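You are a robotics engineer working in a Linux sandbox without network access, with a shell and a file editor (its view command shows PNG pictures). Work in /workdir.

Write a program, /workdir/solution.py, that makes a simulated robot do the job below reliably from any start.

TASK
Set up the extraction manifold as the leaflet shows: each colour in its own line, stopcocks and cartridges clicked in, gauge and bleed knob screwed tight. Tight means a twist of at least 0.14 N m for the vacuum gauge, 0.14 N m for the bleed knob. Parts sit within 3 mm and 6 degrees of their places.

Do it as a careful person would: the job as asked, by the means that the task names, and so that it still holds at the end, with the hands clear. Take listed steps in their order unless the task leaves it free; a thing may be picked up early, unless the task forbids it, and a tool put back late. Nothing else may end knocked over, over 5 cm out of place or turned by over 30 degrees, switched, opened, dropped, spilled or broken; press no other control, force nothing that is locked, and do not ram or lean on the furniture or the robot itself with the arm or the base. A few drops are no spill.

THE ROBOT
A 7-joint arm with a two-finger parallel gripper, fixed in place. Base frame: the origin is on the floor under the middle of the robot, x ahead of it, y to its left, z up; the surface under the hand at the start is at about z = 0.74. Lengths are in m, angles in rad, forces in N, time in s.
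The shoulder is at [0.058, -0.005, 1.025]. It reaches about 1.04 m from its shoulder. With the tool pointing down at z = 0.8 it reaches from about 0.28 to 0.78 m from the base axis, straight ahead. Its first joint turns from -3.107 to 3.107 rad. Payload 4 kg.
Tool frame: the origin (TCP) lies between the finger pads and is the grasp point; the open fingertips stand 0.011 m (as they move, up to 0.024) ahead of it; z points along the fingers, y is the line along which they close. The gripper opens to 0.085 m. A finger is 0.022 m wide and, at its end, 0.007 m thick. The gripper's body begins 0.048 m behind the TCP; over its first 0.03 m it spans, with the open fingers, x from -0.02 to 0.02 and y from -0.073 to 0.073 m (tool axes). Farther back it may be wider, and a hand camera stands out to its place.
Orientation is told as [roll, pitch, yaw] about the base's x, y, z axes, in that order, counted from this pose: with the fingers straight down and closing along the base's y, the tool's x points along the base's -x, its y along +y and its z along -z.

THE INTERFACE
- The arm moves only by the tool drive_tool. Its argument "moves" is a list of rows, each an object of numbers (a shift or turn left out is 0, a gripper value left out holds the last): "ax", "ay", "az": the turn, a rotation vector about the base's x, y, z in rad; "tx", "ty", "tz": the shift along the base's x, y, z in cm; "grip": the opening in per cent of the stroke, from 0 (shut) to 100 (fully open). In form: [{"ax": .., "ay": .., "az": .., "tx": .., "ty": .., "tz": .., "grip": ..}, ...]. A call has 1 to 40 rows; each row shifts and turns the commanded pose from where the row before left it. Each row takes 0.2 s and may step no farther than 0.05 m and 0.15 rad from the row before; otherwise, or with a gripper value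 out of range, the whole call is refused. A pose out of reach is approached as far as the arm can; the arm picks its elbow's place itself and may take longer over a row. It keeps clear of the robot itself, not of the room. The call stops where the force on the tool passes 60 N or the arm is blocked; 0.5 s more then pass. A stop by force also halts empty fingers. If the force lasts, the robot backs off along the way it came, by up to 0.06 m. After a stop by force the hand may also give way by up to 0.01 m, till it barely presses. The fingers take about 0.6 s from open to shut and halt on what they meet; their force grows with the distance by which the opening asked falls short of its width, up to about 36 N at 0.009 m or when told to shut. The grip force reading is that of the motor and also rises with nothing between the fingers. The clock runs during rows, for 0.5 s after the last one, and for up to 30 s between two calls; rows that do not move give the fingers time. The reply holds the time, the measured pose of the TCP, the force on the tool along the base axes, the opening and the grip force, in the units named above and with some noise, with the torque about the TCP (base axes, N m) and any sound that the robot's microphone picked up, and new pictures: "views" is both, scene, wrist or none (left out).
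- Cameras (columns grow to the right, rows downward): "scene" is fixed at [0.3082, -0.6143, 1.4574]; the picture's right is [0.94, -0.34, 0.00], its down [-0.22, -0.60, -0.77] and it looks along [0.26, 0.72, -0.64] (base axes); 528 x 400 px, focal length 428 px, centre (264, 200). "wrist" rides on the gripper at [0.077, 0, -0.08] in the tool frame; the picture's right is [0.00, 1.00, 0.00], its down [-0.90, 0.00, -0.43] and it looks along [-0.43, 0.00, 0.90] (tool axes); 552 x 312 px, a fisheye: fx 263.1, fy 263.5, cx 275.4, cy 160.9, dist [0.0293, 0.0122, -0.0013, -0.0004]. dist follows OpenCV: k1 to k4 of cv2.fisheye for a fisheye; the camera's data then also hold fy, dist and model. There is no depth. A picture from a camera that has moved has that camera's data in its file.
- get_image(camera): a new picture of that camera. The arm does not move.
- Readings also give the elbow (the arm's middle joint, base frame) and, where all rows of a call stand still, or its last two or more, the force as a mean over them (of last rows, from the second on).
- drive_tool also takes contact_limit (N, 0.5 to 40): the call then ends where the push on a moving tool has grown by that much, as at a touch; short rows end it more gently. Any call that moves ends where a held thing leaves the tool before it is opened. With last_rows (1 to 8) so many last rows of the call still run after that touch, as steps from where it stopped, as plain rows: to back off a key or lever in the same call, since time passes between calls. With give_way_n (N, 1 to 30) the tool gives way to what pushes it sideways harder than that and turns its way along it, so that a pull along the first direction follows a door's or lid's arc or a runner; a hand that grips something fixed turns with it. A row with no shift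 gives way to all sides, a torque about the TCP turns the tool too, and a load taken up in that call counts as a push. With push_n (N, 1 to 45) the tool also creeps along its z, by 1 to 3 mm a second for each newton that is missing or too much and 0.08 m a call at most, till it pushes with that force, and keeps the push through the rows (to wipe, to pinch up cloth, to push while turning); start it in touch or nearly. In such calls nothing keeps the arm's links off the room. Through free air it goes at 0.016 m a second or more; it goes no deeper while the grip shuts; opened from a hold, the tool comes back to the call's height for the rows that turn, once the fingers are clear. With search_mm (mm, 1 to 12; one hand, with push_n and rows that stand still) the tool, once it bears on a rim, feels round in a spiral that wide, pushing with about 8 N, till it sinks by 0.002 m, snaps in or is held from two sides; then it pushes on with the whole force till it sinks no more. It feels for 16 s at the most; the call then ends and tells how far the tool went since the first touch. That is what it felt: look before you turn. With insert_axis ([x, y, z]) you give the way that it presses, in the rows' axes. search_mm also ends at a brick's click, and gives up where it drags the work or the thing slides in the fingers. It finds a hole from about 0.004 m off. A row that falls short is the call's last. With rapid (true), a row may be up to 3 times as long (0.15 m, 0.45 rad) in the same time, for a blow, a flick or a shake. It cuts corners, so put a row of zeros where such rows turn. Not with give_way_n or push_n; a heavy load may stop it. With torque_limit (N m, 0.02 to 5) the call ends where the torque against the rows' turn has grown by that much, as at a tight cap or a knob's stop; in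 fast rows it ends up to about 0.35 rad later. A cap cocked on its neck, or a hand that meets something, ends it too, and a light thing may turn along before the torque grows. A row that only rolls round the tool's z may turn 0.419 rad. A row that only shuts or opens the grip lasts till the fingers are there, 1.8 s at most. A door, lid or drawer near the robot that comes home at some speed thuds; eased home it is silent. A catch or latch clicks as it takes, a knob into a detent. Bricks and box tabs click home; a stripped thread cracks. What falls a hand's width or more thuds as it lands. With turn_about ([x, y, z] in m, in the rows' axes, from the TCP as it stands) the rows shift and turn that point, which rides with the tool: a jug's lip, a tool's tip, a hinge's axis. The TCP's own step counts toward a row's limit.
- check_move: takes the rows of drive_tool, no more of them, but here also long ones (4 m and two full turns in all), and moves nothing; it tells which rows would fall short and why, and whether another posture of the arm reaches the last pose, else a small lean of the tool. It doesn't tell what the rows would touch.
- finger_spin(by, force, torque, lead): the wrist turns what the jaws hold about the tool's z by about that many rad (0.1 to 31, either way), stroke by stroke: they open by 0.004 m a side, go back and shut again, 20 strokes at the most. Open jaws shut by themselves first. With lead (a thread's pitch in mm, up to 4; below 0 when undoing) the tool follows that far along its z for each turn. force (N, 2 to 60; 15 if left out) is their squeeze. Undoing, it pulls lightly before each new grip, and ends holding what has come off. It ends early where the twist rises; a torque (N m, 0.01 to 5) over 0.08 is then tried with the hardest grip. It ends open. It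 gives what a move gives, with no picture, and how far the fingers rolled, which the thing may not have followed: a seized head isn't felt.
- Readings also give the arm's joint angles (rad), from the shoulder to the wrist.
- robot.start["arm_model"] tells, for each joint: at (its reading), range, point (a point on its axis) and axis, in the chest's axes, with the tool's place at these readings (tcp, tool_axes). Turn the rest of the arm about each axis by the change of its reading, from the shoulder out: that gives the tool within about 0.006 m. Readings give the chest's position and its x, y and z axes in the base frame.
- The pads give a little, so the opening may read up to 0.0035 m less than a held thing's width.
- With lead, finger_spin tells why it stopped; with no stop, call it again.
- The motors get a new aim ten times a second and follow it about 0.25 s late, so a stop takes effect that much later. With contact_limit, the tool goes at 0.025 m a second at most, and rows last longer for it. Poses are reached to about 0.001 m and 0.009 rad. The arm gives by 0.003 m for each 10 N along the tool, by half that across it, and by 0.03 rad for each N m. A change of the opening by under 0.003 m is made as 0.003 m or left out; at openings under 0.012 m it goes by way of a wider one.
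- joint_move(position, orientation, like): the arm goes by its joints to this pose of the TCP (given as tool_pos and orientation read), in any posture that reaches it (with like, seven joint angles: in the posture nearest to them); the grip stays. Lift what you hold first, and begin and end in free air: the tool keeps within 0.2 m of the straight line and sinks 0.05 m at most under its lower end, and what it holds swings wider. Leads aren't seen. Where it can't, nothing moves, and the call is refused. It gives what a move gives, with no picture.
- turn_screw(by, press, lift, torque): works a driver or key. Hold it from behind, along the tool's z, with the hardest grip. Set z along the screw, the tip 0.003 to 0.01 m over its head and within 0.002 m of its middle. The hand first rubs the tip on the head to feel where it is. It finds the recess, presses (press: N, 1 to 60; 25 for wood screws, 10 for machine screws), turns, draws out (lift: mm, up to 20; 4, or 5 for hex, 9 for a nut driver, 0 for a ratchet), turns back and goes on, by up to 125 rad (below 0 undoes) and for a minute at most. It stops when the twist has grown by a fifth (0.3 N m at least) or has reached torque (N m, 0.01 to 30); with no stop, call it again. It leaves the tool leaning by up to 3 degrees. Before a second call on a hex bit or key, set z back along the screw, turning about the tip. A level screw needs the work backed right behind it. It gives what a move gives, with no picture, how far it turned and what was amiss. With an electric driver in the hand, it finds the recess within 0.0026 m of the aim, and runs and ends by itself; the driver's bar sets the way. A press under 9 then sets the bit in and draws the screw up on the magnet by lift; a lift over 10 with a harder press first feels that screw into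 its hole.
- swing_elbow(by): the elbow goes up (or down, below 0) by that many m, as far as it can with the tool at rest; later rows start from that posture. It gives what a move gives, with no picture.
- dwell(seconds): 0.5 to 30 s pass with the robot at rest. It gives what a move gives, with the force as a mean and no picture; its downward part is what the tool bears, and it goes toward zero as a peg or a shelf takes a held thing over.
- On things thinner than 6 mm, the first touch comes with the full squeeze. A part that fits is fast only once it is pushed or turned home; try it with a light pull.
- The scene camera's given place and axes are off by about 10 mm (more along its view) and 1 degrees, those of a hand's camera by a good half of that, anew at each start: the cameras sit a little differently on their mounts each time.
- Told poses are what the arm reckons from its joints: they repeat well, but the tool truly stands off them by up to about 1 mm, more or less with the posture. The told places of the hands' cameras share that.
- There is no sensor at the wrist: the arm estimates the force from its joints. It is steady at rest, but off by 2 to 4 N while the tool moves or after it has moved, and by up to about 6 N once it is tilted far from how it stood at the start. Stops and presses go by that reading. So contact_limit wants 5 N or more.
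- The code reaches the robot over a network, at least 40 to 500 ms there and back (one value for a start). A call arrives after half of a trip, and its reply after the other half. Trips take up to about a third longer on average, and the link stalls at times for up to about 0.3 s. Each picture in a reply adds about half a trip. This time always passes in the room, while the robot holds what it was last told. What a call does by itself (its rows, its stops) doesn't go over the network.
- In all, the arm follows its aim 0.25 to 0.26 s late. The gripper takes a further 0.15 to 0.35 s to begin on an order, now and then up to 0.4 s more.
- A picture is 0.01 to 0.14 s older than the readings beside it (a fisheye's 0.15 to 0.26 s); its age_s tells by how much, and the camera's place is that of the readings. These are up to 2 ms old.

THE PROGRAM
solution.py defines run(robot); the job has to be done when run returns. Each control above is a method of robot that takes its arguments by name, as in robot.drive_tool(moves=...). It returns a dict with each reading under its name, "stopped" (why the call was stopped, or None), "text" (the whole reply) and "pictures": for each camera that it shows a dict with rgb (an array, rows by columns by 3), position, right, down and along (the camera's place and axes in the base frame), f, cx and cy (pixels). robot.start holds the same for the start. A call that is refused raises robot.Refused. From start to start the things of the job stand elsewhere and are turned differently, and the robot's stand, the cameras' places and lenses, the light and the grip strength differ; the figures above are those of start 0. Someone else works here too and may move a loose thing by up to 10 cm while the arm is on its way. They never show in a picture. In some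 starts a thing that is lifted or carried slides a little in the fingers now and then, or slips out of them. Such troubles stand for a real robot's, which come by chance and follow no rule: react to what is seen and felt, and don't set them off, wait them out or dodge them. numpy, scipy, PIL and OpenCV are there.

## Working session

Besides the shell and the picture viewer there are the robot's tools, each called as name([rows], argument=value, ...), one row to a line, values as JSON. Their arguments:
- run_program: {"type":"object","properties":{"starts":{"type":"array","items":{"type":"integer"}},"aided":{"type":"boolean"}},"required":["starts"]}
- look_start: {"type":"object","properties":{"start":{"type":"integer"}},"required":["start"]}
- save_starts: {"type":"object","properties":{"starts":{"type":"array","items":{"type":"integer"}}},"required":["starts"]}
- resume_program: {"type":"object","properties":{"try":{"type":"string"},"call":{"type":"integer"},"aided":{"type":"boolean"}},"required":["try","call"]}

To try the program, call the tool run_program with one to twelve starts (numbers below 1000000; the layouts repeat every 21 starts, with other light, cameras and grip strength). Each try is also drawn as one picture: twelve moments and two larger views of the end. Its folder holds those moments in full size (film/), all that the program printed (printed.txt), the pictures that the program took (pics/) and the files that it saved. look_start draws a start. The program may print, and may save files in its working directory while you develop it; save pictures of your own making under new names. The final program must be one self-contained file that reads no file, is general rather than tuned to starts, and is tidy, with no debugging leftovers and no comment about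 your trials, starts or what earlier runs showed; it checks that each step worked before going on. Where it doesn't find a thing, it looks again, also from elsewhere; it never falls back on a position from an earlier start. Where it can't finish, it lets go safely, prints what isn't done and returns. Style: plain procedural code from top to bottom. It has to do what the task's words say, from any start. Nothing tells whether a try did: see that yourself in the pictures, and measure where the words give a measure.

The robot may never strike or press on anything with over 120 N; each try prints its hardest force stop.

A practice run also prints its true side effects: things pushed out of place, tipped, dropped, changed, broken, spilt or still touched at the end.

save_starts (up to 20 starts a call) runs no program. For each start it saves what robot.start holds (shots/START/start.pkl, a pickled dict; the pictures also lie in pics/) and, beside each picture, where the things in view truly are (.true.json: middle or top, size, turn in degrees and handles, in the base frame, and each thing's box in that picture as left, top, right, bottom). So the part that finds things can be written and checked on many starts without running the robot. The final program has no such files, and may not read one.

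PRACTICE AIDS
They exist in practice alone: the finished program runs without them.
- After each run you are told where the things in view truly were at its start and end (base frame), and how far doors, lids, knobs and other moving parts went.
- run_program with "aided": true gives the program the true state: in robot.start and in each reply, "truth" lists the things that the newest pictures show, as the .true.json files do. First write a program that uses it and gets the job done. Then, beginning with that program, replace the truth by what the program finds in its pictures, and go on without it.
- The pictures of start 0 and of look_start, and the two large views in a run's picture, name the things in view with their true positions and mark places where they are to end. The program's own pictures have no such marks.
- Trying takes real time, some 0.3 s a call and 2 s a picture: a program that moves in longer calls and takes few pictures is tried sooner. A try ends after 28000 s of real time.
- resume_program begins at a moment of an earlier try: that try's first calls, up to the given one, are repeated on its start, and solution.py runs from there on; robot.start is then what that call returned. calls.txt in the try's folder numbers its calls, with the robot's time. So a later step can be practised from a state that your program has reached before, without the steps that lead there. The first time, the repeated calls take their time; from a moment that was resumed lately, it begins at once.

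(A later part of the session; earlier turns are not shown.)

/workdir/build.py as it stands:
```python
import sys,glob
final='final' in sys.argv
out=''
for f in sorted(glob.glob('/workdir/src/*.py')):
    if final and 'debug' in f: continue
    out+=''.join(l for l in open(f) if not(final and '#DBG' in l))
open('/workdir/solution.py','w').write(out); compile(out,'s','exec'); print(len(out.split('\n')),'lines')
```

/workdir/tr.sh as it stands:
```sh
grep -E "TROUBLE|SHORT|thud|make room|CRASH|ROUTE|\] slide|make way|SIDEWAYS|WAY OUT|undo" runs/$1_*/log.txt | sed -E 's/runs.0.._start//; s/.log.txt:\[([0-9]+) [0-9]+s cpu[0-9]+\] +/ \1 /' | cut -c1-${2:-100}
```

resume_program(try="038_start49", call=562, aided=true)

```text
start 49: the program ran to its end; ended at 2117 s after 99 calls; force stops 0; side effects: none; picture: runs/041_start49/film.png
truly, at the start (base frame, m): glass vacuum chamber middle [0.597, 0.189, 0.794], turned 82.0 degrees; tube carrier middle [0.399, 0.443, 0.783], turned 7.0 degrees; chamber lid middle [0.45, 0.21, 0.76], turned -90.0 degrees; collection tube middle [0.607, 0.437, 0.784], turned -116.0 degrees; sample cup middle [0.326, -0.047, 0.764], turned 17.0 degrees; collection tube middle [0.648, 0.52, 0.784], turned -116.0 degrees; sample cup middle [0.486, -0.18, 0.764], turned -123.0 degrees; collection tube middle [0.587, 0.396, 0.784], turned -116.0 degrees; sample cup middle [0.514, -0.053, 0.764], turned 66.0 degrees; collection tube middle [0.627, 0.479, 0.784], turned -116.0 degrees; sample cup middle [0.675, -0.081, 0.764], turned 108.0 degrees; stopcock middle [0.549, -0.006, 0.746], turned -133.0 degrees; sorbent cartridge middle [0.544, 0.417, 0.779], turned -116.0 degrees; stopcock middle [0.471, -0.103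, 0.746], turned 47.0 degrees; sorbent cartridge middle [0.564, 0.459, 0.779], turned -116.0 degrees; stopcock middle [0.396, 0.052, 0.746], turned 27.0 degrees
truly, at the end (base frame, m): glass vacuum chamber middle [0.606, 0.174, 0.794], turned 90.0 degrees; tube carrier middle [0.616, 0.141, 0.794], turned 90.0 degrees; chamber lid middle [0.615, 0.142, 0.861], turned 91.0 degrees; collection tube middle [0.615, 0.069, 0.797], turned -76.0 degrees; sample cup middle [0.326, -0.047, 0.764], turned 17.0 degrees; sample cup middle [0.486, -0.18, 0.764], turned -123.0 degrees; sample cup middle [0.514, -0.053, 0.764], turned 66.0 degrees; sample cup middle [0.675, -0.081, 0.764], turned 108.0 degrees; stopcock middle [0.619, 0.07, 0.879], turned 91.0 degrees; sorbent cartridge middle [0.615, 0.071, 0.924], turned 102.0 degrees; stopcock middle [0.618, 0.11, 0.879], turned 91.0 degrees; sorbent cartridge middle [0.564, 0.459, 0.779], turned -116.0 degrees; stopcock middle [0.618, 0.174, 0.879], turned 91.0 degrees; sorbent cartridge middle [0.605, 0.541, 0.779], turned -116.0 degrees; stopcock middle [0.617, 0.214, 0.879], turned 91.0 degrees; sorbent cartridge middle [0.584, 0.5, 0.779], turned -116.0 degrees
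done
```

```bash
cd /workdir && python3 lg.py 041_start49 575 900 | grep -v recheck | cut -c1-150 | head -50
```

```text
586 confirm #3 cartridge0 0.02 d 2.7,1.3,-0.1 r 1.1,-0.1,0.0 T:none
593 seek #4 cartridge0 0.05 d 94.3,96.0,38.0 r 89.5,-17.7,23.6 at 0.638 0.514 0.782 -85 lying T:none
600 confirm #5 cartridge0 0.15 d 15.9,-5.2,-0.1 r -0.1,0.0,-31.9 T:none
625 seek #6 cartridge0 0.76 d -191.1,-775.3,-33.7 r 0.5,-0.3,-71.7 at 0.447 -0.262 0.748 -157 lying T:-0.6,1.0,0.0 tilt90
632 confirm #7 cartridge0 0.40 d 0.3,-0.6,0.6 r 0.4,-1.0,-0.3 T:-0.4,0.6,0.0 tilt90
632 confirm #8 cartridge0 0.44 d -0.5,0.4,1.0 r 0.6,-1.5,0.1 T:-0.8,1.0,-0.0 tilt90
632 grip ('cartridge', 0) (0, False)
641 grasp cartridge0 gap 0.0161 force 39.100 off [-0.4  -0.07  0.53]
645 hold #11 cartridge0 0.44 d -2.2,3.0,-0.8 r 2.8,2.2,0.0 T:-0.1,2.3,0.3 tilt4
647 hold #13 cartridge0 0.35 d 0.1,0.6,-0.7 r 0.4,-0.1,0.0 T:-0.2,1.1,-0.7 tilt1
649 seat cartridge0 left 7.8 F [0.3, 0.9, 0.4] touch
650 push [0.6146, 0.05, 0.9486] [-2.9, -1.1, 28.9] 0.016
651 hold #14 cartridge0 0.30 d -2.1,-3.1,10.5 r -4.0,1.7,0.0 T:-0.6,0.2,-0.5 tilt6
654 hold #16 cartridge0 0.37 d -0.9,2.2,11.3 r 2.5,0.5,0.0 T:-0.3,2.0,0.2 tilt9
656 seat cartridge0 left 7.6 F [0.7, -0.1, 0.8] touch
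657 HEARD ['heard: snap']
657 push [0.6143, 0.0535, 0.9382] [-4.0, 0.1, 28.3] 0.016
659 SAID done
659 END pics 29
```

```bash
cd /workdir && ls v | head -40; ls runs | head -12; ls runs/001*/pics runs/002*/pics runs/003*/pics 2>/dev/null | grep -c png
```

```text
a.png
a.txt
b.txt
handles.pkl
m.png
m0.png
m1.png
new0.pkl
new1.pkl
new10.pkl
new11.pkl
new12.pkl
new13.pkl
new14.pkl
new15.pkl
new16.pkl
new19.pkl
new2.pkl
new3.pkl
new4.pkl
new5.pkl
new6.pkl
new7.pkl
new8.pkl
new9.pkl
s0_scene.png
s0_wrist.png
s10_scene.png
s10_wrist.png
s11_scene.png
s11_wrist.png
s12_scene.png
s12_wrist.png
s13_scene.png
s13_wrist.png
s14_scene.png
s14_wrist.png
s15_scene.png
s15_wrist.png
s16_scene.png
002_start1
003_start12
004_start12
005_start12
006_start12
007_start12
008_start12
009_start12
010_start12
011_start12
012_start12
013_start12
17
```

```bash
cd /workdir && ls runs/002_start1/pics/*.png runs/003_start12/pics/*.png | tr '\n' ' '; python3 - <<'E'
import cv2,glob,numpy as np
fs=sorted(glob.glob('/workdir/runs/003_start12/pics/*wrist.png')+glob.glob('/workdir/runs/002_start1/pics/*wrist.png'))
ims=[cv2.resize(cv2.imread(f),(276,156)) for f in fs]
while len(ims)%5: ims.append(ims[0]*0)
cv2.imwrite('/workdir/v/m.png',np.vstack([np.hstack(ims[i:i+5]) for i in range(0,len(ims),5)]))
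E
```

```text
runs/002_start1/pics/000_scene.png runs/002_start1/pics/000_wrist.png runs/003_start12/pics/000_scene.png runs/003_start12/pics/000_wrist.png runs/003_start12/pics/001_scene.png runs/003_start12/pics/001_wrist.png runs/003_start12/pics/002_wrist.png runs/003_start12/pics/003_wrist.png runs/003_start12/pics/005_wrist.png runs/003_start12/pics/006_wrist.png runs/003_start12/pics/007_wrist.png runs/003_start12/pics/009_wrist.png runs/003_start12/pics/010_wrist.png runs/003_start12/pics/011_wrist.png runs/003_start12/pics/013_wrist.png runs/003_start12/pics/014_scene.png runs/003_start12/pics/014_wrist.png 
```

View /workdir/v/m.png

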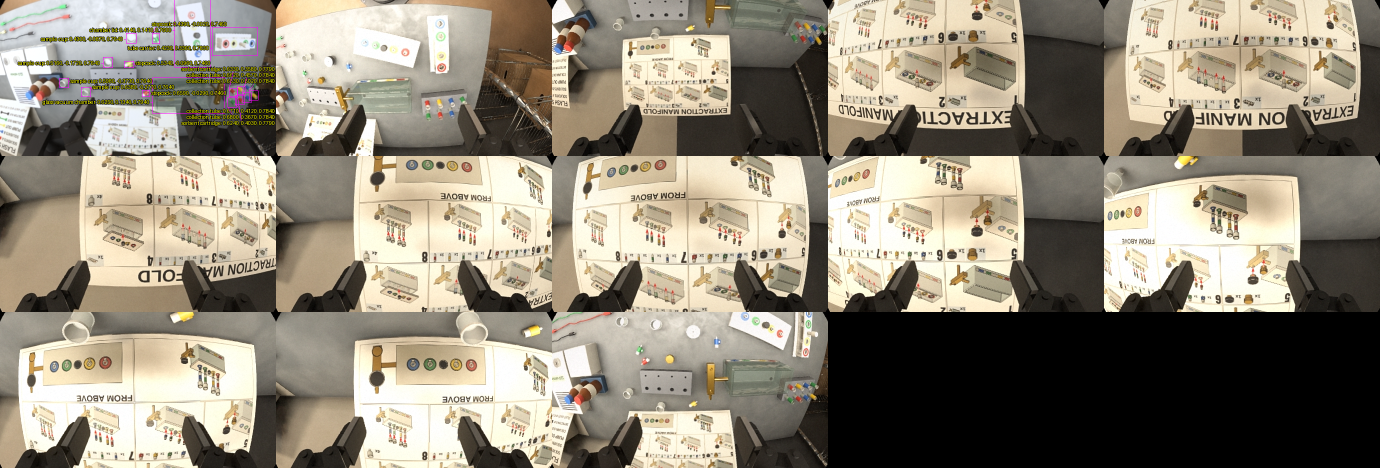

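```bash
cd /workdir && python3 - <<'E'
import cv2,numpy as np
L=lambda n:cv2.rotate(cv2.imread(f'/workdir/runs/003_start12/pics/{n:03d}_wrist.png'),cv2.ROTATE_180)
U=lambda im,k:cv2.resize(im,None,fx=k,fy=k,interpolation=cv2.INTER_LANCZOS4)
a=U(L(7)[90:312,60:510],3); b=U(L(10)[120:312,120:345],3); c=U(L(13)[120:312,250:475],3)
cv2.imwrite('/workdir/v/m.png',np.vstack([a,np.hstack([b,c])]))
E
```

```text
(no output)
```

View /workdir/v/m.png

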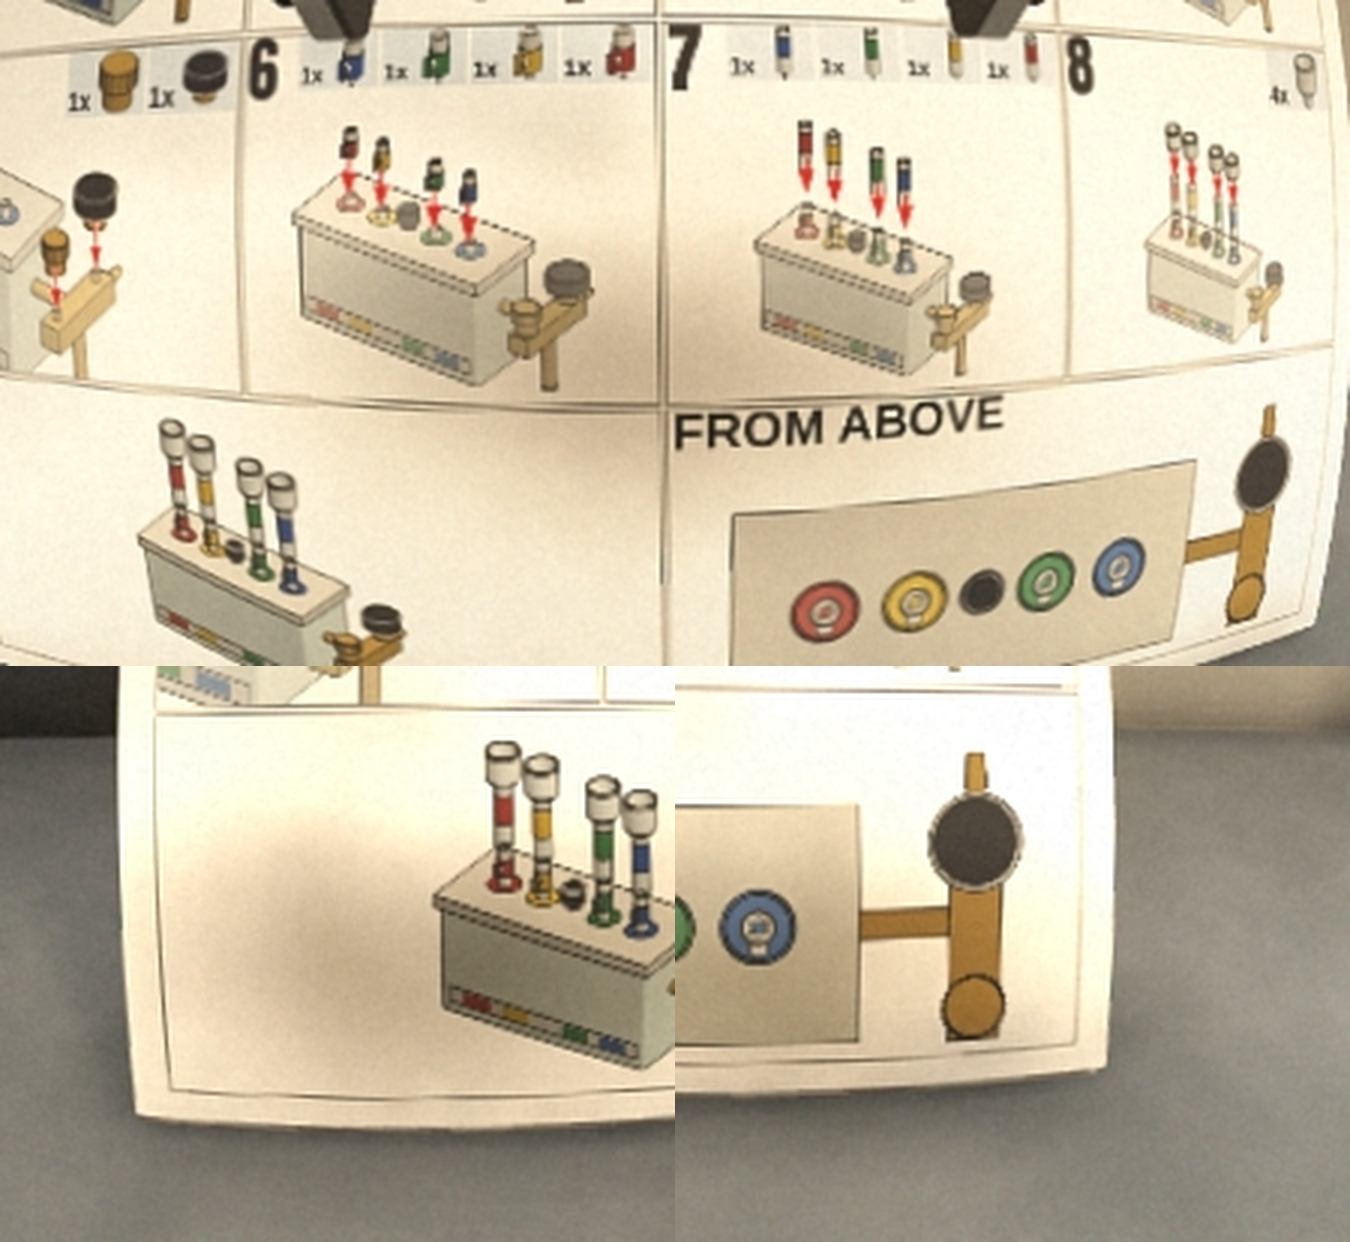

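```bash
cd /workdir && python3 build.py
```

```text
1934 lines
```

run_program(starts=[1011,1012,1016,1017,1019,1020,1022,1024,1025,1008,1009,1026], aided=true)

```text
start 1011: the program ran to its end; ended at 1965 s after 767 calls; force stops 0; side effects: none; picture: runs/042_start1011/film.png
truly, at the start (base frame, m): glass vacuum chamber middle [0.66, 0.138, 0.794], turned 81.0 degrees; tube carrier middle [0.45, 0.391, 0.783], turned -143.0 degrees; chamber lid middle [0.445, 0.195, 0.76], turned 9.0 degrees; collection tube middle [0.663, 0.405, 0.784], turned -118.0 degrees; sample cup middle [0.418, -0.25, 0.764], turned 25.0 degrees; collection tube middle [0.705, 0.487, 0.784], turned -118.0 degrees; sample cup middle [0.536, 0.041, 0.764], turned 56.0 degrees; collection tube middle [0.641, 0.364, 0.784], turned -118.0 degrees; sample cup middle [0.722, -0.242, 0.764], turned -118.0 degrees; collection tube middle [0.684, 0.446, 0.784], turned -118.0 degrees; sample cup middle [0.405, 0.087, 0.764], turned 61.0 degrees; stopcock middle [0.541, -0.156, 0.746], turned -150.0 degrees; sorbent cartridge middle [0.599, 0.387, 0.779], turned -118.0 degrees; stopcock middle [0.745, -0.149, 0.746], turned -25.0 degrees; sorbent cartridge middle [0.62, 0.427, 0.779], turned -118.0 degrees; stopcock middle [0.562, -0.206, 0.746], turned 145.0 degrees
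truly, at the end (base frame, m): glass vacuum chamber middle [0.634, 0.125, 0.794], turned 89.0 degrees; tube carrier middle [0.641, 0.092, 0.794], turned 89.0 degrees; chamber lid middle [0.642, 0.093, 0.861], turned 89.0 degrees; sample cup middle [0.644, 0.166, 0.969], turned 143.0 degrees; sample cup middle [0.64, 0.021, 0.969], turned -110.0 degrees; sample cup middle [0.641, 0.061, 0.969], turned -29.0 degrees; sample cup middle [0.644, 0.125, 0.969], turned 60.0 degrees; stopcock middle [0.643, 0.021, 0.879], turned 88.0 degrees; sorbent cartridge middle [0.64, 0.021, 0.924], turned -150.0 degrees; stopcock middle [0.644, 0.061, 0.879], turned 88.0 degrees; sorbent cartridge middle [0.641, 0.061, 0.924], turned 149.0 degrees; stopcock middle [0.646, 0.125, 0.879], turned 88.0 degrees; sorbent cartridge middle [0.643, 0.125, 0.924], turned -135.0 degrees; stopcock middle [0.647, 0.165, 0.879], turned 88.0 degrees; sorbent cartridge middle [0.644, 0.165, 0.924], turned -92.0 degrees; vacuum gauge middle [0.613, 0.254, 0.836], turned 139.0 degrees
The manifold is set up.

start 1012: the program ran to its end; ended at 2161 s after 837 calls; force stops 0; side effects: none; picture: runs/042_start1012/film.png
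truly, at the start (base frame, m): glass vacuum chamber middle [0.656, 0.146, 0.794], turned -82.0 degrees; tube carrier middle [0.422, 0.275, 0.783], turned -179.0 degrees; chamber lid middle [0.437, 0.12, 0.76], turned 157.0 degrees; collection tube middle [0.57, 0.419, 0.784], turned -88.0 degrees; sample cup middle [0.731, -0.202, 0.764], turned -35.0 degrees; collection tube middle [0.566, 0.511, 0.784], turned -88.0 degrees; sample cup middle [0.456, -0.039, 0.764], turned 49.0 degrees; collection tube middle [0.571, 0.373, 0.784], turned -88.0 degrees; sample cup middle [0.544, -0.065, 0.764], turned -40.0 degrees; collection tube middle [0.568, 0.465, 0.784], turned -88.0 degrees; sample cup middle [0.544, -0.166, 0.764], turned -130.0 degrees; stopcock middle [0.625, -0.281, 0.746], turned 29.0 degrees; sorbent cartridge middle [0.523, 0.371, 0.779], turned -88.0 degrees; stopcock middle [0.501, -0.109, 0.746], turned 26.0 degrees; sorbent cartridge middle [0.522, 0.417, 0.779], turned -88.0 degrees; stopcock middle [0.56, -0.316, 0.746], turned -143.0 degrees
truly, at the end (base frame, m): glass vacuum chamber middle [0.656, 0.145, 0.794], turned -82.0 degrees; tube carrier middle [0.642, 0.174, 0.794], turned -82.0 degrees; chamber lid middle [0.643, 0.175, 0.861], turned -82.0 degrees; sample cup middle [0.639, 0.207, 0.969], turned 64.0 degrees; sample cup middle [0.633, 0.247, 0.969], turned 71.0 degrees; sample cup middle [0.647, 0.143, 0.969], turned -6.0 degrees; sample cup middle [0.654, 0.103, 0.969], turned -111.0 degrees; stopcock middle [0.63, 0.246, 0.879], turned -82.0 degrees; sorbent cartridge middle [0.633, 0.247, 0.924], turned -126.0 degrees; stopcock middle [0.635, 0.206, 0.879], turned -82.0 degrees; sorbent cartridge middle [0.639, 0.207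, 0.924], turned -81.0 degrees; stopcock middle [0.644, 0.143, 0.879], turned -82.0 degrees; sorbent cartridge middle [0.648, 0.144, 0.924], turned -20.0 degrees; stopcock middle [0.65, 0.103, 0.879], turned -82.0 degrees; sorbent cartridge middle [0.654, 0.104, 0.924], turned -68.0 degrees; vacuum gauge middle [0.697, 0.022, 0.836], turned -14.0 degrees
The manifold is set up.

start 1016: the program ran to its end; ended at 2098 s after 811 calls; force stops 0; side effects: none; picture: runs/042_start1016/film.png
truly, at the start (base frame, m): glass vacuum chamber middle [0.644, 0.093, 0.794], turned -91.0 degrees; tube carrier middle [0.474, 0.397, 0.783], turned 142.0 degrees; chamber lid middle [0.421, 0.158, 0.76], turned 45.0 degrees; collection tube middle [0.704, 0.342, 0.784], turned -94.0 degrees; sample cup middle [0.612, -0.379, 0.764], turned -128.0 degrees; collection tube middle [0.711, 0.434, 0.784], turned -94.0 degrees; sample cup middle [0.713, -0.371, 0.764], turned 43.0 degrees; collection tube middle [0.7, 0.296, 0.784], turned -94.0 degrees; sample cup middle [0.509, -0.019, 0.764], turned 16.0 degrees; collection tube middle [0.708, 0.388, 0.784], turned -94.0 degrees; sample cup middle [0.401, -0.221, 0.764], turned 78.0 degrees; stopcock middle [0.655, -0.317, 0.746], turned 64.0 degrees; sorbent cartridge middle [0.653, 0.3, 0.779], turned -94.0 degrees; stopcock middle [0.698, -0.284, 0.746], turned -156.0 degrees; sorbent cartridge middle [0.656, 0.346, 0.779], turned -94.0 degrees; stopcock middle [0.674, -0.107, 0.746], turned -151.0 degrees
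truly, at the end (base frame, m): glass vacuum chamber middle [0.642, 0.104, 0.794], turned -92.0 degrees; tube carrier middle [0.635, 0.137, 0.794], turned -92.0 degrees; chamber lid middle [0.635, 0.136, 0.861], turned -92.0 degrees; sample cup middle [0.632, 0.064, 0.969], turned -115.0 degrees; sample cup middle [0.636, 0.168, 0.969], turned 146.0 degrees; sample cup middle [0.638, 0.208, 0.969], turned 163.0 degrees; sample cup middle [0.634, 0.105, 0.969], turned 121.0 degrees; stopcock middle [0.633, 0.208, 0.879], turned -92.0 degrees; sorbent cartridge middle [0.637, 0.208, 0.924], turned -152.0 degrees; stopcock middle [0.632, 0.168, 0.879], turned -92.0 degrees; sorbent cartridge middle [0.636, 0.168, 0.924], turned -78.0 degrees; stopcock middle [0.63, 0.104, 0.879], turned -92.0 degrees; sorbent cartridge middle [0.634, 0.104, 0.924], turned -149.0 degrees; stopcock middle [0.629, 0.064, 0.879], turned -92.0 degrees; sorbent cartridge middle [0.632, 0.064, 0.924], turned -62.0 degrees; vacuum gauge middle [0.661, -0.025, 0.836], turned -71.0 degrees
The manifold is set up.

start 1017: the program ran to its end; ended at 2680 s after 1089 calls; force stops 0; side effects: none; picture: runs/042_start1017/film.png
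truly, at the start (base frame, m): glass vacuum chamber middle [0.6, 0.111, 0.794], turned -86.0 degrees; tube carrier middle [0.461, 0.4, 0.783], turned 119.0 degrees; chamber lid middle [0.363, 0.16, 0.76], turned 83.0 degrees; collection tube middle [0.7, 0.368, 0.784], turned -74.0 degrees; sample cup middle [0.472, 0.212, 0.764], turned -10.0 degrees; collection tube middle [0.675, 0.456, 0.784], turned -74.0 degrees; sample cup middle [0.466, 0.03, 0.764], turned 34.0 degrees; collection tube middle [0.712, 0.323, 0.784], turned -74.0 degrees; sample cup middle [0.654, -0.189, 0.764], turned -175.0 degrees; collection tube middle [0.687, 0.412, 0.784], turned -74.0 degrees; sample cup middle [0.415, -0.15, 0.764], turned -173.0 degrees; stopcock middle [0.416, -0.067, 0.746], turned 155.0 degrees; sorbent cartridge middle [0.666, 0.31, 0.779], turned -74.0 degrees; stopcock middle [0.486, -0.051, 0.746], turned 76.0 degrees; sorbent cartridge middle [0.654, 0.355, 0.779], turned -74.0 degrees; stopcock middle [0.656, -0.259, 0.746], turned 91.0 degrees
truly, at the end (base frame, m): glass vacuum chamber middle [0.6, 0.111, 0.794], turned -86.0 degrees; tube carrier middle [0.588, 0.141, 0.794], turned -86.0 degrees; chamber lid middle [0.363, 0.16, 0.76], turned 83.0 degrees; collection tube middle [0.582, 0.213, 0.797], turned 4.0 degrees; sample cup middle [0.472, 0.212, 0.764], turned -10.0 degrees; collection tube middle [0.585, 0.174, 0.797], turned -11.0 degrees; sample cup middle [0.466, 0.03, 0.764], turned 34.0 degrees; collection tube middle [0.59, 0.109, 0.797], turned -11.0 degrees; collection tube middle [0.687, 0.412, 0.784], turned -74.0 degrees; sample cup middle [0.415, -0.15, 0.764], turned -173.0 degrees; stopcock middle [0.416, -0.067, 0.746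], turned 155.0 degrees; sorbent cartridge middle [0.666, 0.31, 0.779], turned -74.0 degrees; stopcock middle [0.486, -0.051, 0.746], turned 76.0 degrees; sorbent cartridge middle [0.654, 0.354, 0.779], turned -74.0 degrees; sorbent cartridge middle [0.629, 0.443, 0.779], turned -74.0 degrees; stopcock middle [0.428, -0.029, 0.746], turned -172.0 degrees
Stopped at: tube of the blue line: the tube of the blue line can't be found. Not done: tube of the blue line,

start 1019: the program ran to its end; ended at 2111 s after 792 calls; force stops 0; side effects: none; picture: runs/042_start1019/film.png
truly, at the start (base frame, m): glass vacuum chamber middle [0.589, 0.078, 0.794], turned -90.0 degrees; tube carrier middle [0.417, 0.364, 0.783], turned 75.0 degrees; chamber lid middle [0.372, 0.105, 0.76], turned -105.0 degrees; collection tube middle [0.625, 0.339, 0.784], turned -65.0 degrees; sample cup middle [0.37, -0.197, 0.764], turned 39.0 degrees; collection tube middle [0.585, 0.422, 0.784], turned -65.0 degrees; sample cup middle [0.499, -0.091, 0.764], turned 172.0 degrees; collection tube middle [0.644, 0.297, 0.784], turned -65.0 degrees; sample cup middle [0.665, -0.226, 0.764], turned 60.0 degrees; collection tube middle [0.605, 0.38, 0.784], turned -65.0 degrees; sample cup middle [0.621, -0.093, 0.764], turned -156.0 degrees; stopcock middle [0.5, 0.08, 0.746], turned 102.0 degrees; sorbent cartridge middle [0.601, 0.276, 0.779], turned -65.0 degrees; stopcock middle [0.677, -0.042, 0.746], turned -154.0 degrees; sorbent cartridge middle [0.581, 0.318, 0.779], turned -65.0 degrees; stopcock middle [0.448, -0.197, 0.746], turned 77.0 degrees
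truly, at the end (base frame, m): glass vacuum chamber middle [0.565, 0.16, 0.794], turned -61.0 degrees; tube carrier middle [0.542, 0.185, 0.794], turned -62.0 degrees; chamber lid middle [0.541, 0.184, 0.861], turned -61.0 degrees; sample cup middle [0.575, 0.12, 0.969], turned 23.0 degrees; collection tube middle [0.526, 0.213, 0.797], turned 163.0 degrees; sample cup middle [0.556, 0.156, 0.969], turned -159.0 degrees; collection tube middle [0.557, 0.157, 0.797], turned -152.0 degrees; sample cup middle [0.506, 0.247, 0.969], turned 133.0 degrees; collection tube middle [0.577, 0.121, 0.797], turned -152.0 degrees; sample cup middle [0.526, 0.212, 0.969], turned 112.0 degrees; stopcock middle [0.503, 0.245, 0.879], turned -61.0 degrees; sorbent cartridge middle [0.506, 0.247, 0.924], turned -64.0 degrees; stopcock middle [0.522, 0.21, 0.879], turned -61.0 degrees; sorbent cartridge middle [0.526, 0.212, 0.924], turned -138.0 degrees; stopcock middle [0.553, 0.154, 0.879], turned -62.0 degrees; sorbent cartridge middle [0.556, 0.156, 0.924], turned -122.0 degrees
The manifold is set up.

start 1020: the program ran to its end; ended at 2208 s after 858 calls; force stops 0; side effects: none; picture: runs/042_start1020/film.png
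truly, at the start (base frame, m): glass vacuum chamber middle [0.571, 0.087, 0.794], turned -87.0 degrees; tube carrier middle [0.388, 0.322, 0.783], turned -175.0 degrees; chamber lid middle [0.394, 0.138, 0.76], turned -106.0 degrees; collection tube middle [0.645, 0.336, 0.784], turned -84.0 degrees; sample cup middle [0.406, -0.2, 0.764], turned 138.0 degrees; collection tube middle [0.636, 0.428, 0.784], turned -84.0 degrees; sample cup middle [0.69, -0.212, 0.764], turned 96.0 degrees; collection tube middle [0.65, 0.291, 0.784], turned -84.0 degrees; sample cup middle [0.632, -0.33, 0.764], turned -104.0 degrees; collection tube middle [0.641, 0.382, 0.784], turned -84.0 degrees; sample cup middle [0.383, -0.312, 0.764], turned 156.0 degrees; stopcock middle [0.523, -0.257, 0.746], turned -150.0 degrees; sorbent cartridge middle [0.602, 0.286, 0.779], turned -84.0 degrees; stopcock middle [0.694, -0.089, 0.746], turned 36.0 degrees; sorbent cartridge middle [0.597, 0.332, 0.779], turned -84.0 degrees; stopcock middle [0.484, -0.268, 0.746], turned 55.0 degrees
truly, at the end (base frame, m): glass vacuum chamber middle [0.571, 0.086, 0.794], turned -87.0 degrees; tube carrier middle [0.559, 0.116, 0.794], turned -87.0 degrees; chamber lid middle [0.56, 0.117, 0.861], turned -87.0 degrees; sample cup middle [0.563, 0.044, 0.969], turned -114.0 degrees; sample cup middle [0.556, 0.189, 0.969], turned -95.0 degrees; sample cup middle [0.559, 0.148, 0.969], turned 18.0 degrees; sample cup middle [0.562, 0.085, 0.969], turned -157.0 degrees; sorbent cartridge middle [0.556, 0.189, 0.924], turned -118.0 degrees; stopcock middle [0.555, 0.148, 0.879], turned -88.0 degrees; sorbent cartridge middle [0.558, 0.149, 0.924], turned -72.0 degrees; sorbent cartridge middle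 [0.562, 0.085, 0.924], turned -25.0 degrees; sorbent cartridge middle [0.564, 0.045, 0.924], turned -41.0 degrees; vacuum gauge middle [0.6, -0.041, 0.836], turned 43.0 degrees; bleed knob middle [0.532, -0.044, 0.835], turned 27.0 degrees
The manifold is set up.

start 1022: the program ran to its end; ended at 2454 s after 930 calls; force stops 0; side effects: none; picture: runs/042_start1022/film.png
truly, at the start (base frame, m): glass vacuum chamber middle [0.628, -0.003, 0.794], turned -92.0 degrees; tube carrier middle [0.378, 0.236, 0.783], turned 16.0 degrees; chamber lid middle [0.434, -0.015, 0.76], turned -90.0 degrees; collection tube middle [0.621, 0.231, 0.784], turned -96.0 degrees; sample cup middle [0.474, -0.33, 0.764], turned -94.0 degrees; collection tube middle [0.631, 0.323, 0.784], turned -96.0 degrees; sample cup middle [0.526, -0.087, 0.764], turned 93.0 degrees; collection tube middle [0.617, 0.185, 0.784], turned -96.0 degrees; sample cup middle [0.347, -0.159, 0.764], turned -126.0 degrees; collection tube middle [0.626, 0.277, 0.784], turned -96.0 degrees; sample cup middle [0.347, -0.291, 0.764], turned -168.0 degrees; stopcock middle [0.57, -0.362, 0.748], turned -102.0 degrees; sorbent cartridge middle [0.569, 0.191, 0.779], turned -96.0 degrees; stopcock middle [0.649, -0.22, 0.746], turned 111.0 degrees; sorbent cartridge middle [0.574, 0.236, 0.779], turned -96.0 degrees; stopcock middle [0.646, -0.183, 0.746], turned 135.0 degrees
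truly, at the end (base frame, m): glass vacuum chamber middle [0.562, -0.005, 0.794], turned -105.0 degrees; tube carrier middle [0.561, 0.027, 0.794], turned -105.0 degrees; chamber lid middle [0.56, 0.028, 0.861], turned -105.0 degrees; sample cup middle [0.569, 0.059, 0.969], turned 27.0 degrees; sample cup middle [0.579, 0.098, 0.969], turned -162.0 degrees; sample cup middle [0.553, -0.004, 0.969], turned -96.0 degrees; collection tube middle [0.542, -0.043, 0.797], turned -44.0 degrees; sample cup middle [0.542, -0.042, 0.969], turned -63.0 degrees; stopcock middle [0.575, 0.098, 0.879], turned -105.0 degrees; sorbent cartridge middle [0.578, 0.098, 0.924], turned -147.0 degrees; stopcock middle [0.565, 0.06, 0.879], turned -104.0 degrees; sorbent cartridge middle [0.568, 0.059, 0.924], turned -91.0 degrees; stopcock middle [0.549, -0.002, 0.879], turned -105.0 degrees; sorbent cartridge middle [0.552, -0.003, 0.924], turned -136.0 degrees; stopcock middle [0.538, -0.041, 0.879], turned -105.0 degrees; sorbent cartridge middle [0.542, -0.042, 0.924], turned -74.0 degrees
The manifold is set up.

start 1024: the program ran to its end; ended at 1946 s after 755 calls; force stops 0; side effects: none; picture: runs/042_start1024/film.png
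truly, at the start (base frame, m): glass vacuum chamber middle [0.59, 0.061, 0.794], turned -92.0 degrees; tube carrier middle [0.387, 0.322, 0.783], turned 157.0 degrees; chamber lid middle [0.391, 0.027, 0.76], turned 175.0 degrees; collection tube middle [0.661, 0.339, 0.784], turned -62.0 degrees; sample cup middle [0.394, -0.351, 0.764], turned 58.0 degrees; collection tube middle [0.617, 0.42, 0.784], turned -62.0 degrees; sample cup middle [0.58, -0.131, 0.764], turned 16.0 degrees; collection tube middle [0.683, 0.298, 0.784], turned -62.0 degrees; sample cup middle [0.318, -0.133, 0.764], turned 72.0 degrees; collection tube middle [0.639, 0.379, 0.784], turned -62.0 degrees; sample cup middle [0.661, -0.427, 0.764], turned 143.0 degrees; stopcock middle [0.467, -0.341, 0.746], turned 158.0 degrees; sorbent cartridge middle [0.641, 0.276, 0.779], turned -62.0 degrees; stopcock middle [0.462, -0.192, 0.746], turned 77.0 degrees; sorbent cartridge middle [0.619, 0.316, 0.779], turned -62.0 degrees; stopcock middle [0.438, -0.272, 0.746], turned 85.0 degrees
truly, at the end (base frame, m): glass vacuum chamber middle [0.59, 0.061, 0.794], turned -92.0 degrees; tube carrier middle [0.584, 0.092, 0.794], turned -92.0 degrees; chamber lid middle [0.583, 0.094, 0.861], turned -92.0 degrees; sample cup middle [0.581, 0.021, 0.969], turned 26.0 degrees; sample cup middle [0.583, 0.062, 0.969], turned 119.0 degrees; sample cup middle [0.586, 0.166, 0.969], turned 116.0 degrees; sample cup middle [0.586, 0.126, 0.969], turned -99.0 degrees; stopcock middle [0.582, 0.166, 0.879], turned -92.0 degrees; sorbent cartridge middle [0.586, 0.166, 0.924], turned -123.0 degrees; stopcock middle [0.581, 0.126, 0.879], turned -92.0 degrees; sorbent cartridge middle [0.585, 0.126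, 0.924], turned -82.0 degrees; stopcock middle [0.579, 0.062, 0.879], turned -91.0 degrees; sorbent cartridge middle [0.583, 0.062, 0.924], turned -19.0 degrees; stopcock middle [0.577, 0.022, 0.879], turned -92.0 degrees; sorbent cartridge middle [0.581, 0.022, 0.924], turned -35.0 degrees; vacuum gauge middle [0.609, -0.068, 0.836], turned -21.0 degrees
The manifold is set up.

start 1025: the program ran to its end; ended at 2080 s after 766 calls; force stops 0; side effects: none; picture: runs/042_start1025/film.png
truly, at the start (base frame, m): glass vacuum chamber middle [0.589, -0.122, 0.794], turned -90.0 degrees; tube carrier middle [0.55, 0.177, 0.783], turned 107.0 degrees; chamber lid middle [0.383, -0.218, 0.76], turned 154.0 degrees; collection tube middle [0.739, 0.133, 0.784], turned -116.0 degrees; sample cup middle [0.696, -0.112, 0.764], turned -166.0 degrees; collection tube middle [0.779, 0.215, 0.784], turned -116.0 degrees; sample cup middle [0.666, -0.508, 0.764], turned 67.0 degrees; collection tube middle [0.719, 0.091, 0.784], turned -116.0 degrees; sample cup middle [0.426, -0.518, 0.764], turned -133.0 degrees; collection tube middle [0.759, 0.174, 0.784], turned -116.0 degrees; sample cup middle [0.68, -0.317, 0.764], turned 0.0 degrees; stopcock middle [0.498, -0.401, 0.746], turned -35.0 degrees; sorbent cartridge middle [0.675, 0.112, 0.779], turned -116.0 degrees; stopcock middle [0.609, -0.345, 0.77], turned -74.0 degrees; sorbent cartridge middle [0.695, 0.153, 0.779], turned -116.0 degrees; stopcock middle [0.643, -0.301, 0.746], turned -33.0 degrees
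truly, at the end (base frame, m): glass vacuum chamber middle [0.589, -0.122, 0.794], turned -90.0 degrees; tube carrier middle [0.579, -0.09, 0.794], turned -90.0 degrees; chamber lid middle [0.579, -0.091, 0.861], turned -90.0 degrees; sample cup middle [0.58, -0.123, 0.969], turned 149.0 degrees; sample cup middle [0.579, -0.059, 0.969], turned -174.0 degrees; sample cup middle [0.579, -0.163, 0.969], turned -164.0 degrees; sample cup middle [0.581, -0.019, 0.969], turned 90.0 degrees; stopcock middle [0.576, -0.019, 0.879], turned -90.0 degrees; sorbent cartridge middle [0.58, -0.019, 0.924], turned -149.0 degrees; stopcock middle [0.576, -0.059, 0.879], turned -90.0 degrees; sorbent cartridge middle [0.579, -0.059, 0.924], turned 151.0 degrees; stopcock middle [0.576, -0.123, 0.879], turned -91.0 degrees; sorbent cartridge middle [0.579, -0.123, 0.924], turned 180.0 degrees; stopcock middle [0.576, -0.163, 0.879], turned -90.0 degrees; sorbent cartridge middle [0.579, -0.163, 0.924], turned 165.0 degrees; vacuum gauge middle [0.611, -0.25, 0.836], turned 175.0 degrees
The manifold is set up.

start 1008: the program ran to its end; ended at 2239 s after 852 calls; force stops 0; side effects: none; picture: runs/042_start1008/film.png
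truly, at the start (base frame, m): glass vacuum chamber middle [0.71, 0.253, 0.794], turned -5.0 degrees; tube carrier middle [0.412, 0.443, 0.783], turned 34.0 degrees; chamber lid middle [0.4, 0.221, 0.76], turned -104.0 degrees; collection tube middle [0.609, 0.431, 0.784], turned -91.0 degrees; sample cup middle [0.482, -0.249, 0.764], turned -78.0 degrees; collection tube middle [0.611, 0.523, 0.784], turned -91.0 degrees; sample cup middle [0.357, -0.059, 0.764], turned -176.0 degrees; collection tube middle [0.608, 0.385, 0.784], turned -91.0 degrees; sample cup middle [0.507, 0.013, 0.764], turned 62.0 degrees; collection tube middle [0.61, 0.477, 0.784], turned -91.0 degrees; sample cup middle [0.597, -0.285, 0.764], turned 108.0 degrees; stopcock middle [0.662, -0.04, 0.746], turned -13.0 degrees; sorbent cartridge middle [0.56, 0.386, 0.779], turned -91.0 degrees; stopcock middle [0.599, 0.015, 0.746], turned 122.0 degrees; sorbent cartridge middle [0.561, 0.432, 0.779], turned -91.0 degrees; stopcock middle [0.615, -0.225, 0.746], turned -94.0 degrees
truly, at the end (base frame, m): glass vacuum chamber middle [0.56, 0.195, 0.794], turned 49.0 degrees; tube carrier middle [0.544, 0.165, 0.794], turned 49.0 degrees; chamber lid middle [0.545, 0.165, 0.861], turned 49.0 degrees; collection tube middle [0.497, 0.111, 0.797], turned -101.0 degrees; sample cup middle [0.524, 0.141, 0.969], turned 2.0 degrees; collection tube middle [0.523, 0.141, 0.797], turned -131.0 degrees; sample cup middle [0.565, 0.189, 0.969], turned -142.0 degrees; collection tube middle [0.565, 0.189, 0.797], turned -71.0 degrees; sample cup middle [0.593, 0.22, 0.969], turned -174.0 degrees; collection tube middle [0.591, 0.219, 0.797], turned -86.0 degrees; sample cup middle [0.498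, 0.111, 0.969], turned 82.0 degrees; stopcock middle [0.5, 0.109, 0.879], turned 50.0 degrees; sorbent cartridge middle [0.498, 0.111, 0.924], turned -122.0 degrees; stopcock middle [0.527, 0.139, 0.879], turned 50.0 degrees; sorbent cartridge middle [0.524, 0.141, 0.924], turned -127.0 degrees; stopcock middle [0.569, 0.187, 0.879], turned 48.0 degrees
The manifold is set up.

start 1009: the program ran to its end; ended at 2417 s after 846 calls; force stops 0; side effects: none; picture: runs/042_start1009/film.png
truly, at the start (base frame, m): glass vacuum chamber middle [0.624, 0.134, 0.794], turned 93.0 degrees; tube carrier middle [0.423, 0.337, 0.783], turned 97.0 degrees; chamber lid middle [0.414, 0.141, 0.76], turned 16.0 degrees; collection tube middle [0.671, 0.412, 0.784], turned -79.0 degrees; sample cup middle [0.43, -0.087, 0.764], turned 36.0 degrees; collection tube middle [0.653, 0.502, 0.784], turned -79.0 degrees; sample cup middle [0.516, -0.172, 0.764], turned 167.0 degrees; collection tube middle [0.68, 0.367, 0.784], turned -79.0 degrees; sample cup middle [0.638, -0.277, 0.764], turned -160.0 degrees; collection tube middle [0.662, 0.457, 0.784], turned -79.0 degrees; sample cup middle [0.598, -0.372, 0.764], turned 24.0 degrees; stopcock middle [0.659, -0.029, 0.746], turned 47.0 degrees; sorbent cartridge middle [0.633, 0.358, 0.779], turned -79.0 degrees; stopcock middle [0.534, -0.096, 0.746], turned 26.0 degrees; sorbent cartridge middle [0.624, 0.403, 0.779], turned -79.0 degrees; stopcock middle [0.439, -0.002, 0.746], turned -59.0 degrees
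truly, at the end (base frame, m): glass vacuum chamber middle [0.621, 0.146, 0.794], turned 92.0 degrees; tube carrier middle [0.631, 0.113, 0.794], turned 92.0 degrees; chamber lid middle [0.631, 0.114, 0.861], turned 92.0 degrees; sample cup middle [0.629, 0.186, 0.969], turned 136.0 degrees; sample cup middle [0.635, 0.042, 0.969], turned -169.0 degrees; sample cup middle [0.633, 0.081, 0.969], turned -22.0 degrees; sample cup middle [0.631, 0.147, 0.969], turned 56.0 degrees; stopcock middle [0.637, 0.042, 0.879], turned 92.0 degrees; sorbent cartridge middle [0.634, 0.042, 0.924], turned -135.0 degrees; stopcock middle [0.636, 0.082, 0.879], turned 92.0 degrees; sorbent cartridge middle [0.633, 0.082, 0.924], turned -76.0 degrees; stopcock middle [0.634, 0.146, 0.879], turned 92.0 degrees; sorbent cartridge middle [0.631, 0.147, 0.924], turned -131.0 degrees; stopcock middle [0.632, 0.186, 0.879], turned 91.0 degrees; sorbent cartridge middle [0.629, 0.186, 0.924], turned -43.0 degrees; vacuum gauge middle [0.593, 0.273, 0.836], turned -47.0 degrees
The manifold is set up.

start 1026: the program ran to its end; ended at 2045 s after 809 calls; force stops 0; side effects: none; picture: runs/042_start1026/film.png
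truly, at the start (base frame, m): glass vacuum chamber middle [0.764, 0.146, 0.794], turned -85.0 degrees; tube carrier middle [0.399, 0.196, 0.783], turned -169.0 degrees; chamber lid middle [0.478, -0.008, 0.76], turned -100.0 degrees; collection tube middle [0.633, 0.173, 0.784], turned -90.0 degrees; sample cup middle [0.357, -0.361, 0.764], turned -40.0 degrees; collection tube middle [0.633, 0.265, 0.784], turned -90.0 degrees; sample cup middle [0.484, -0.402, 0.764], turned -5.0 degrees; collection tube middle [0.634, 0.127, 0.784], turned -90.0 degrees; sample cup middle [0.631, -0.236, 0.764], turned -173.0 degrees; collection tube middle [0.633, 0.219, 0.784], turned -90.0 degrees; sample cup middle [0.494, -0.19, 0.764], turned -9.0 degrees; stopcock middle [0.649, -0.555, 0.746], turned 78.0 degrees; sorbent cartridge middle [0.586, 0.127, 0.779], turned -90.0 degrees; stopcock middle [0.48, -0.46, 0.746], turned 16.0 degrees; sorbent cartridge middle [0.585, 0.173, 0.779], turned -90.0 degrees; stopcock middle [0.664, -0.469, 0.746], turned -12.0 degrees
truly, at the end (base frame, m): glass vacuum chamber middle [0.65, -0.045, 0.794], turned -118.0 degrees; tube carrier middle [0.655, -0.013, 0.794], turned -118.0 degrees; chamber lid middle [0.657, -0.012, 0.861], turned -118.0 degrees; sample cup middle [0.625, -0.076, 0.969], turned 68.0 degrees; sample cup middle [0.643, -0.04, 0.969], turned 161.0 degrees; sample cup middle [0.673, 0.016, 0.969], turned -50.0 degrees; sample cup middle [0.691, 0.052, 0.969], turned 8.0 degrees; stopcock middle [0.688, 0.053, 0.879], turned -118.0 degrees; sorbent cartridge middle [0.691, 0.052, 0.924], turned -12.0 degrees; stopcock middle [0.669, 0.018, 0.879], turned -118.0 degrees; sorbent cartridge middle [0.672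, 0.016, 0.924], turned -101.0 degrees; sorbent cartridge middle [0.643, -0.04, 0.924], turned -11.0 degrees; stopcock middle [0.621, -0.074, 0.879], turned -118.0 degrees; sorbent cartridge middle [0.624, -0.076, 0.924], turned -88.0 degrees; vacuum gauge middle [0.61, -0.169, 0.836], turned 3.0 degrees; bleed knob middle [0.55, -0.137, 0.835], turned 36.0 degrees
The manifold is set up.
```

```bash
cd /workdir; sh tr.sh 042 | grep -v -E "slide|early"
```

```text
1008 591 WAY OUT [0.02 0.   0.  ]
1012 74 TROUBLE ('carrier',) it slipped out of the fingers
1017 181 TROUBLE ('tube', 2) it looks different from each side
1017 211 TROUBLE ('tube', 2) it looks different from each side
1017 301 TROUBLE ('tube', 3) it looks different from each side
1017 384 TROUBLE ('tube', 3) it looks different from each side
1017 524 TROUBLE ('tube', 3) the tube of the blue line can't be found
1017 618 TROUBLE ('tube', 3) the tube of the blue line can't be found
1017 707 TROUBLE ('tube', 3) the tube of the blue line can't be found
1017 797 TROUBLE ('tube', 3) the tube of the blue line can't be found
1017 887 TROUBLE ('tube', 3) the tube of the blue line can't be found
1017 977 TROUBLE ('tube', 3) the tube of the blue line can't be found
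1017 1067 TROUBLE ('tube', 3) the tube of the blue line can't be found
1022 55 make way ('cup', 0) 4 [0.56 0.03] -1.838
1022 81 make way ('lid',) 4 [0.56 0.03] -1.837
1022 853 TROUBLE ('cup', 2) it doesn't sit in its place
1026 628 ROUTE margin -0.013
```

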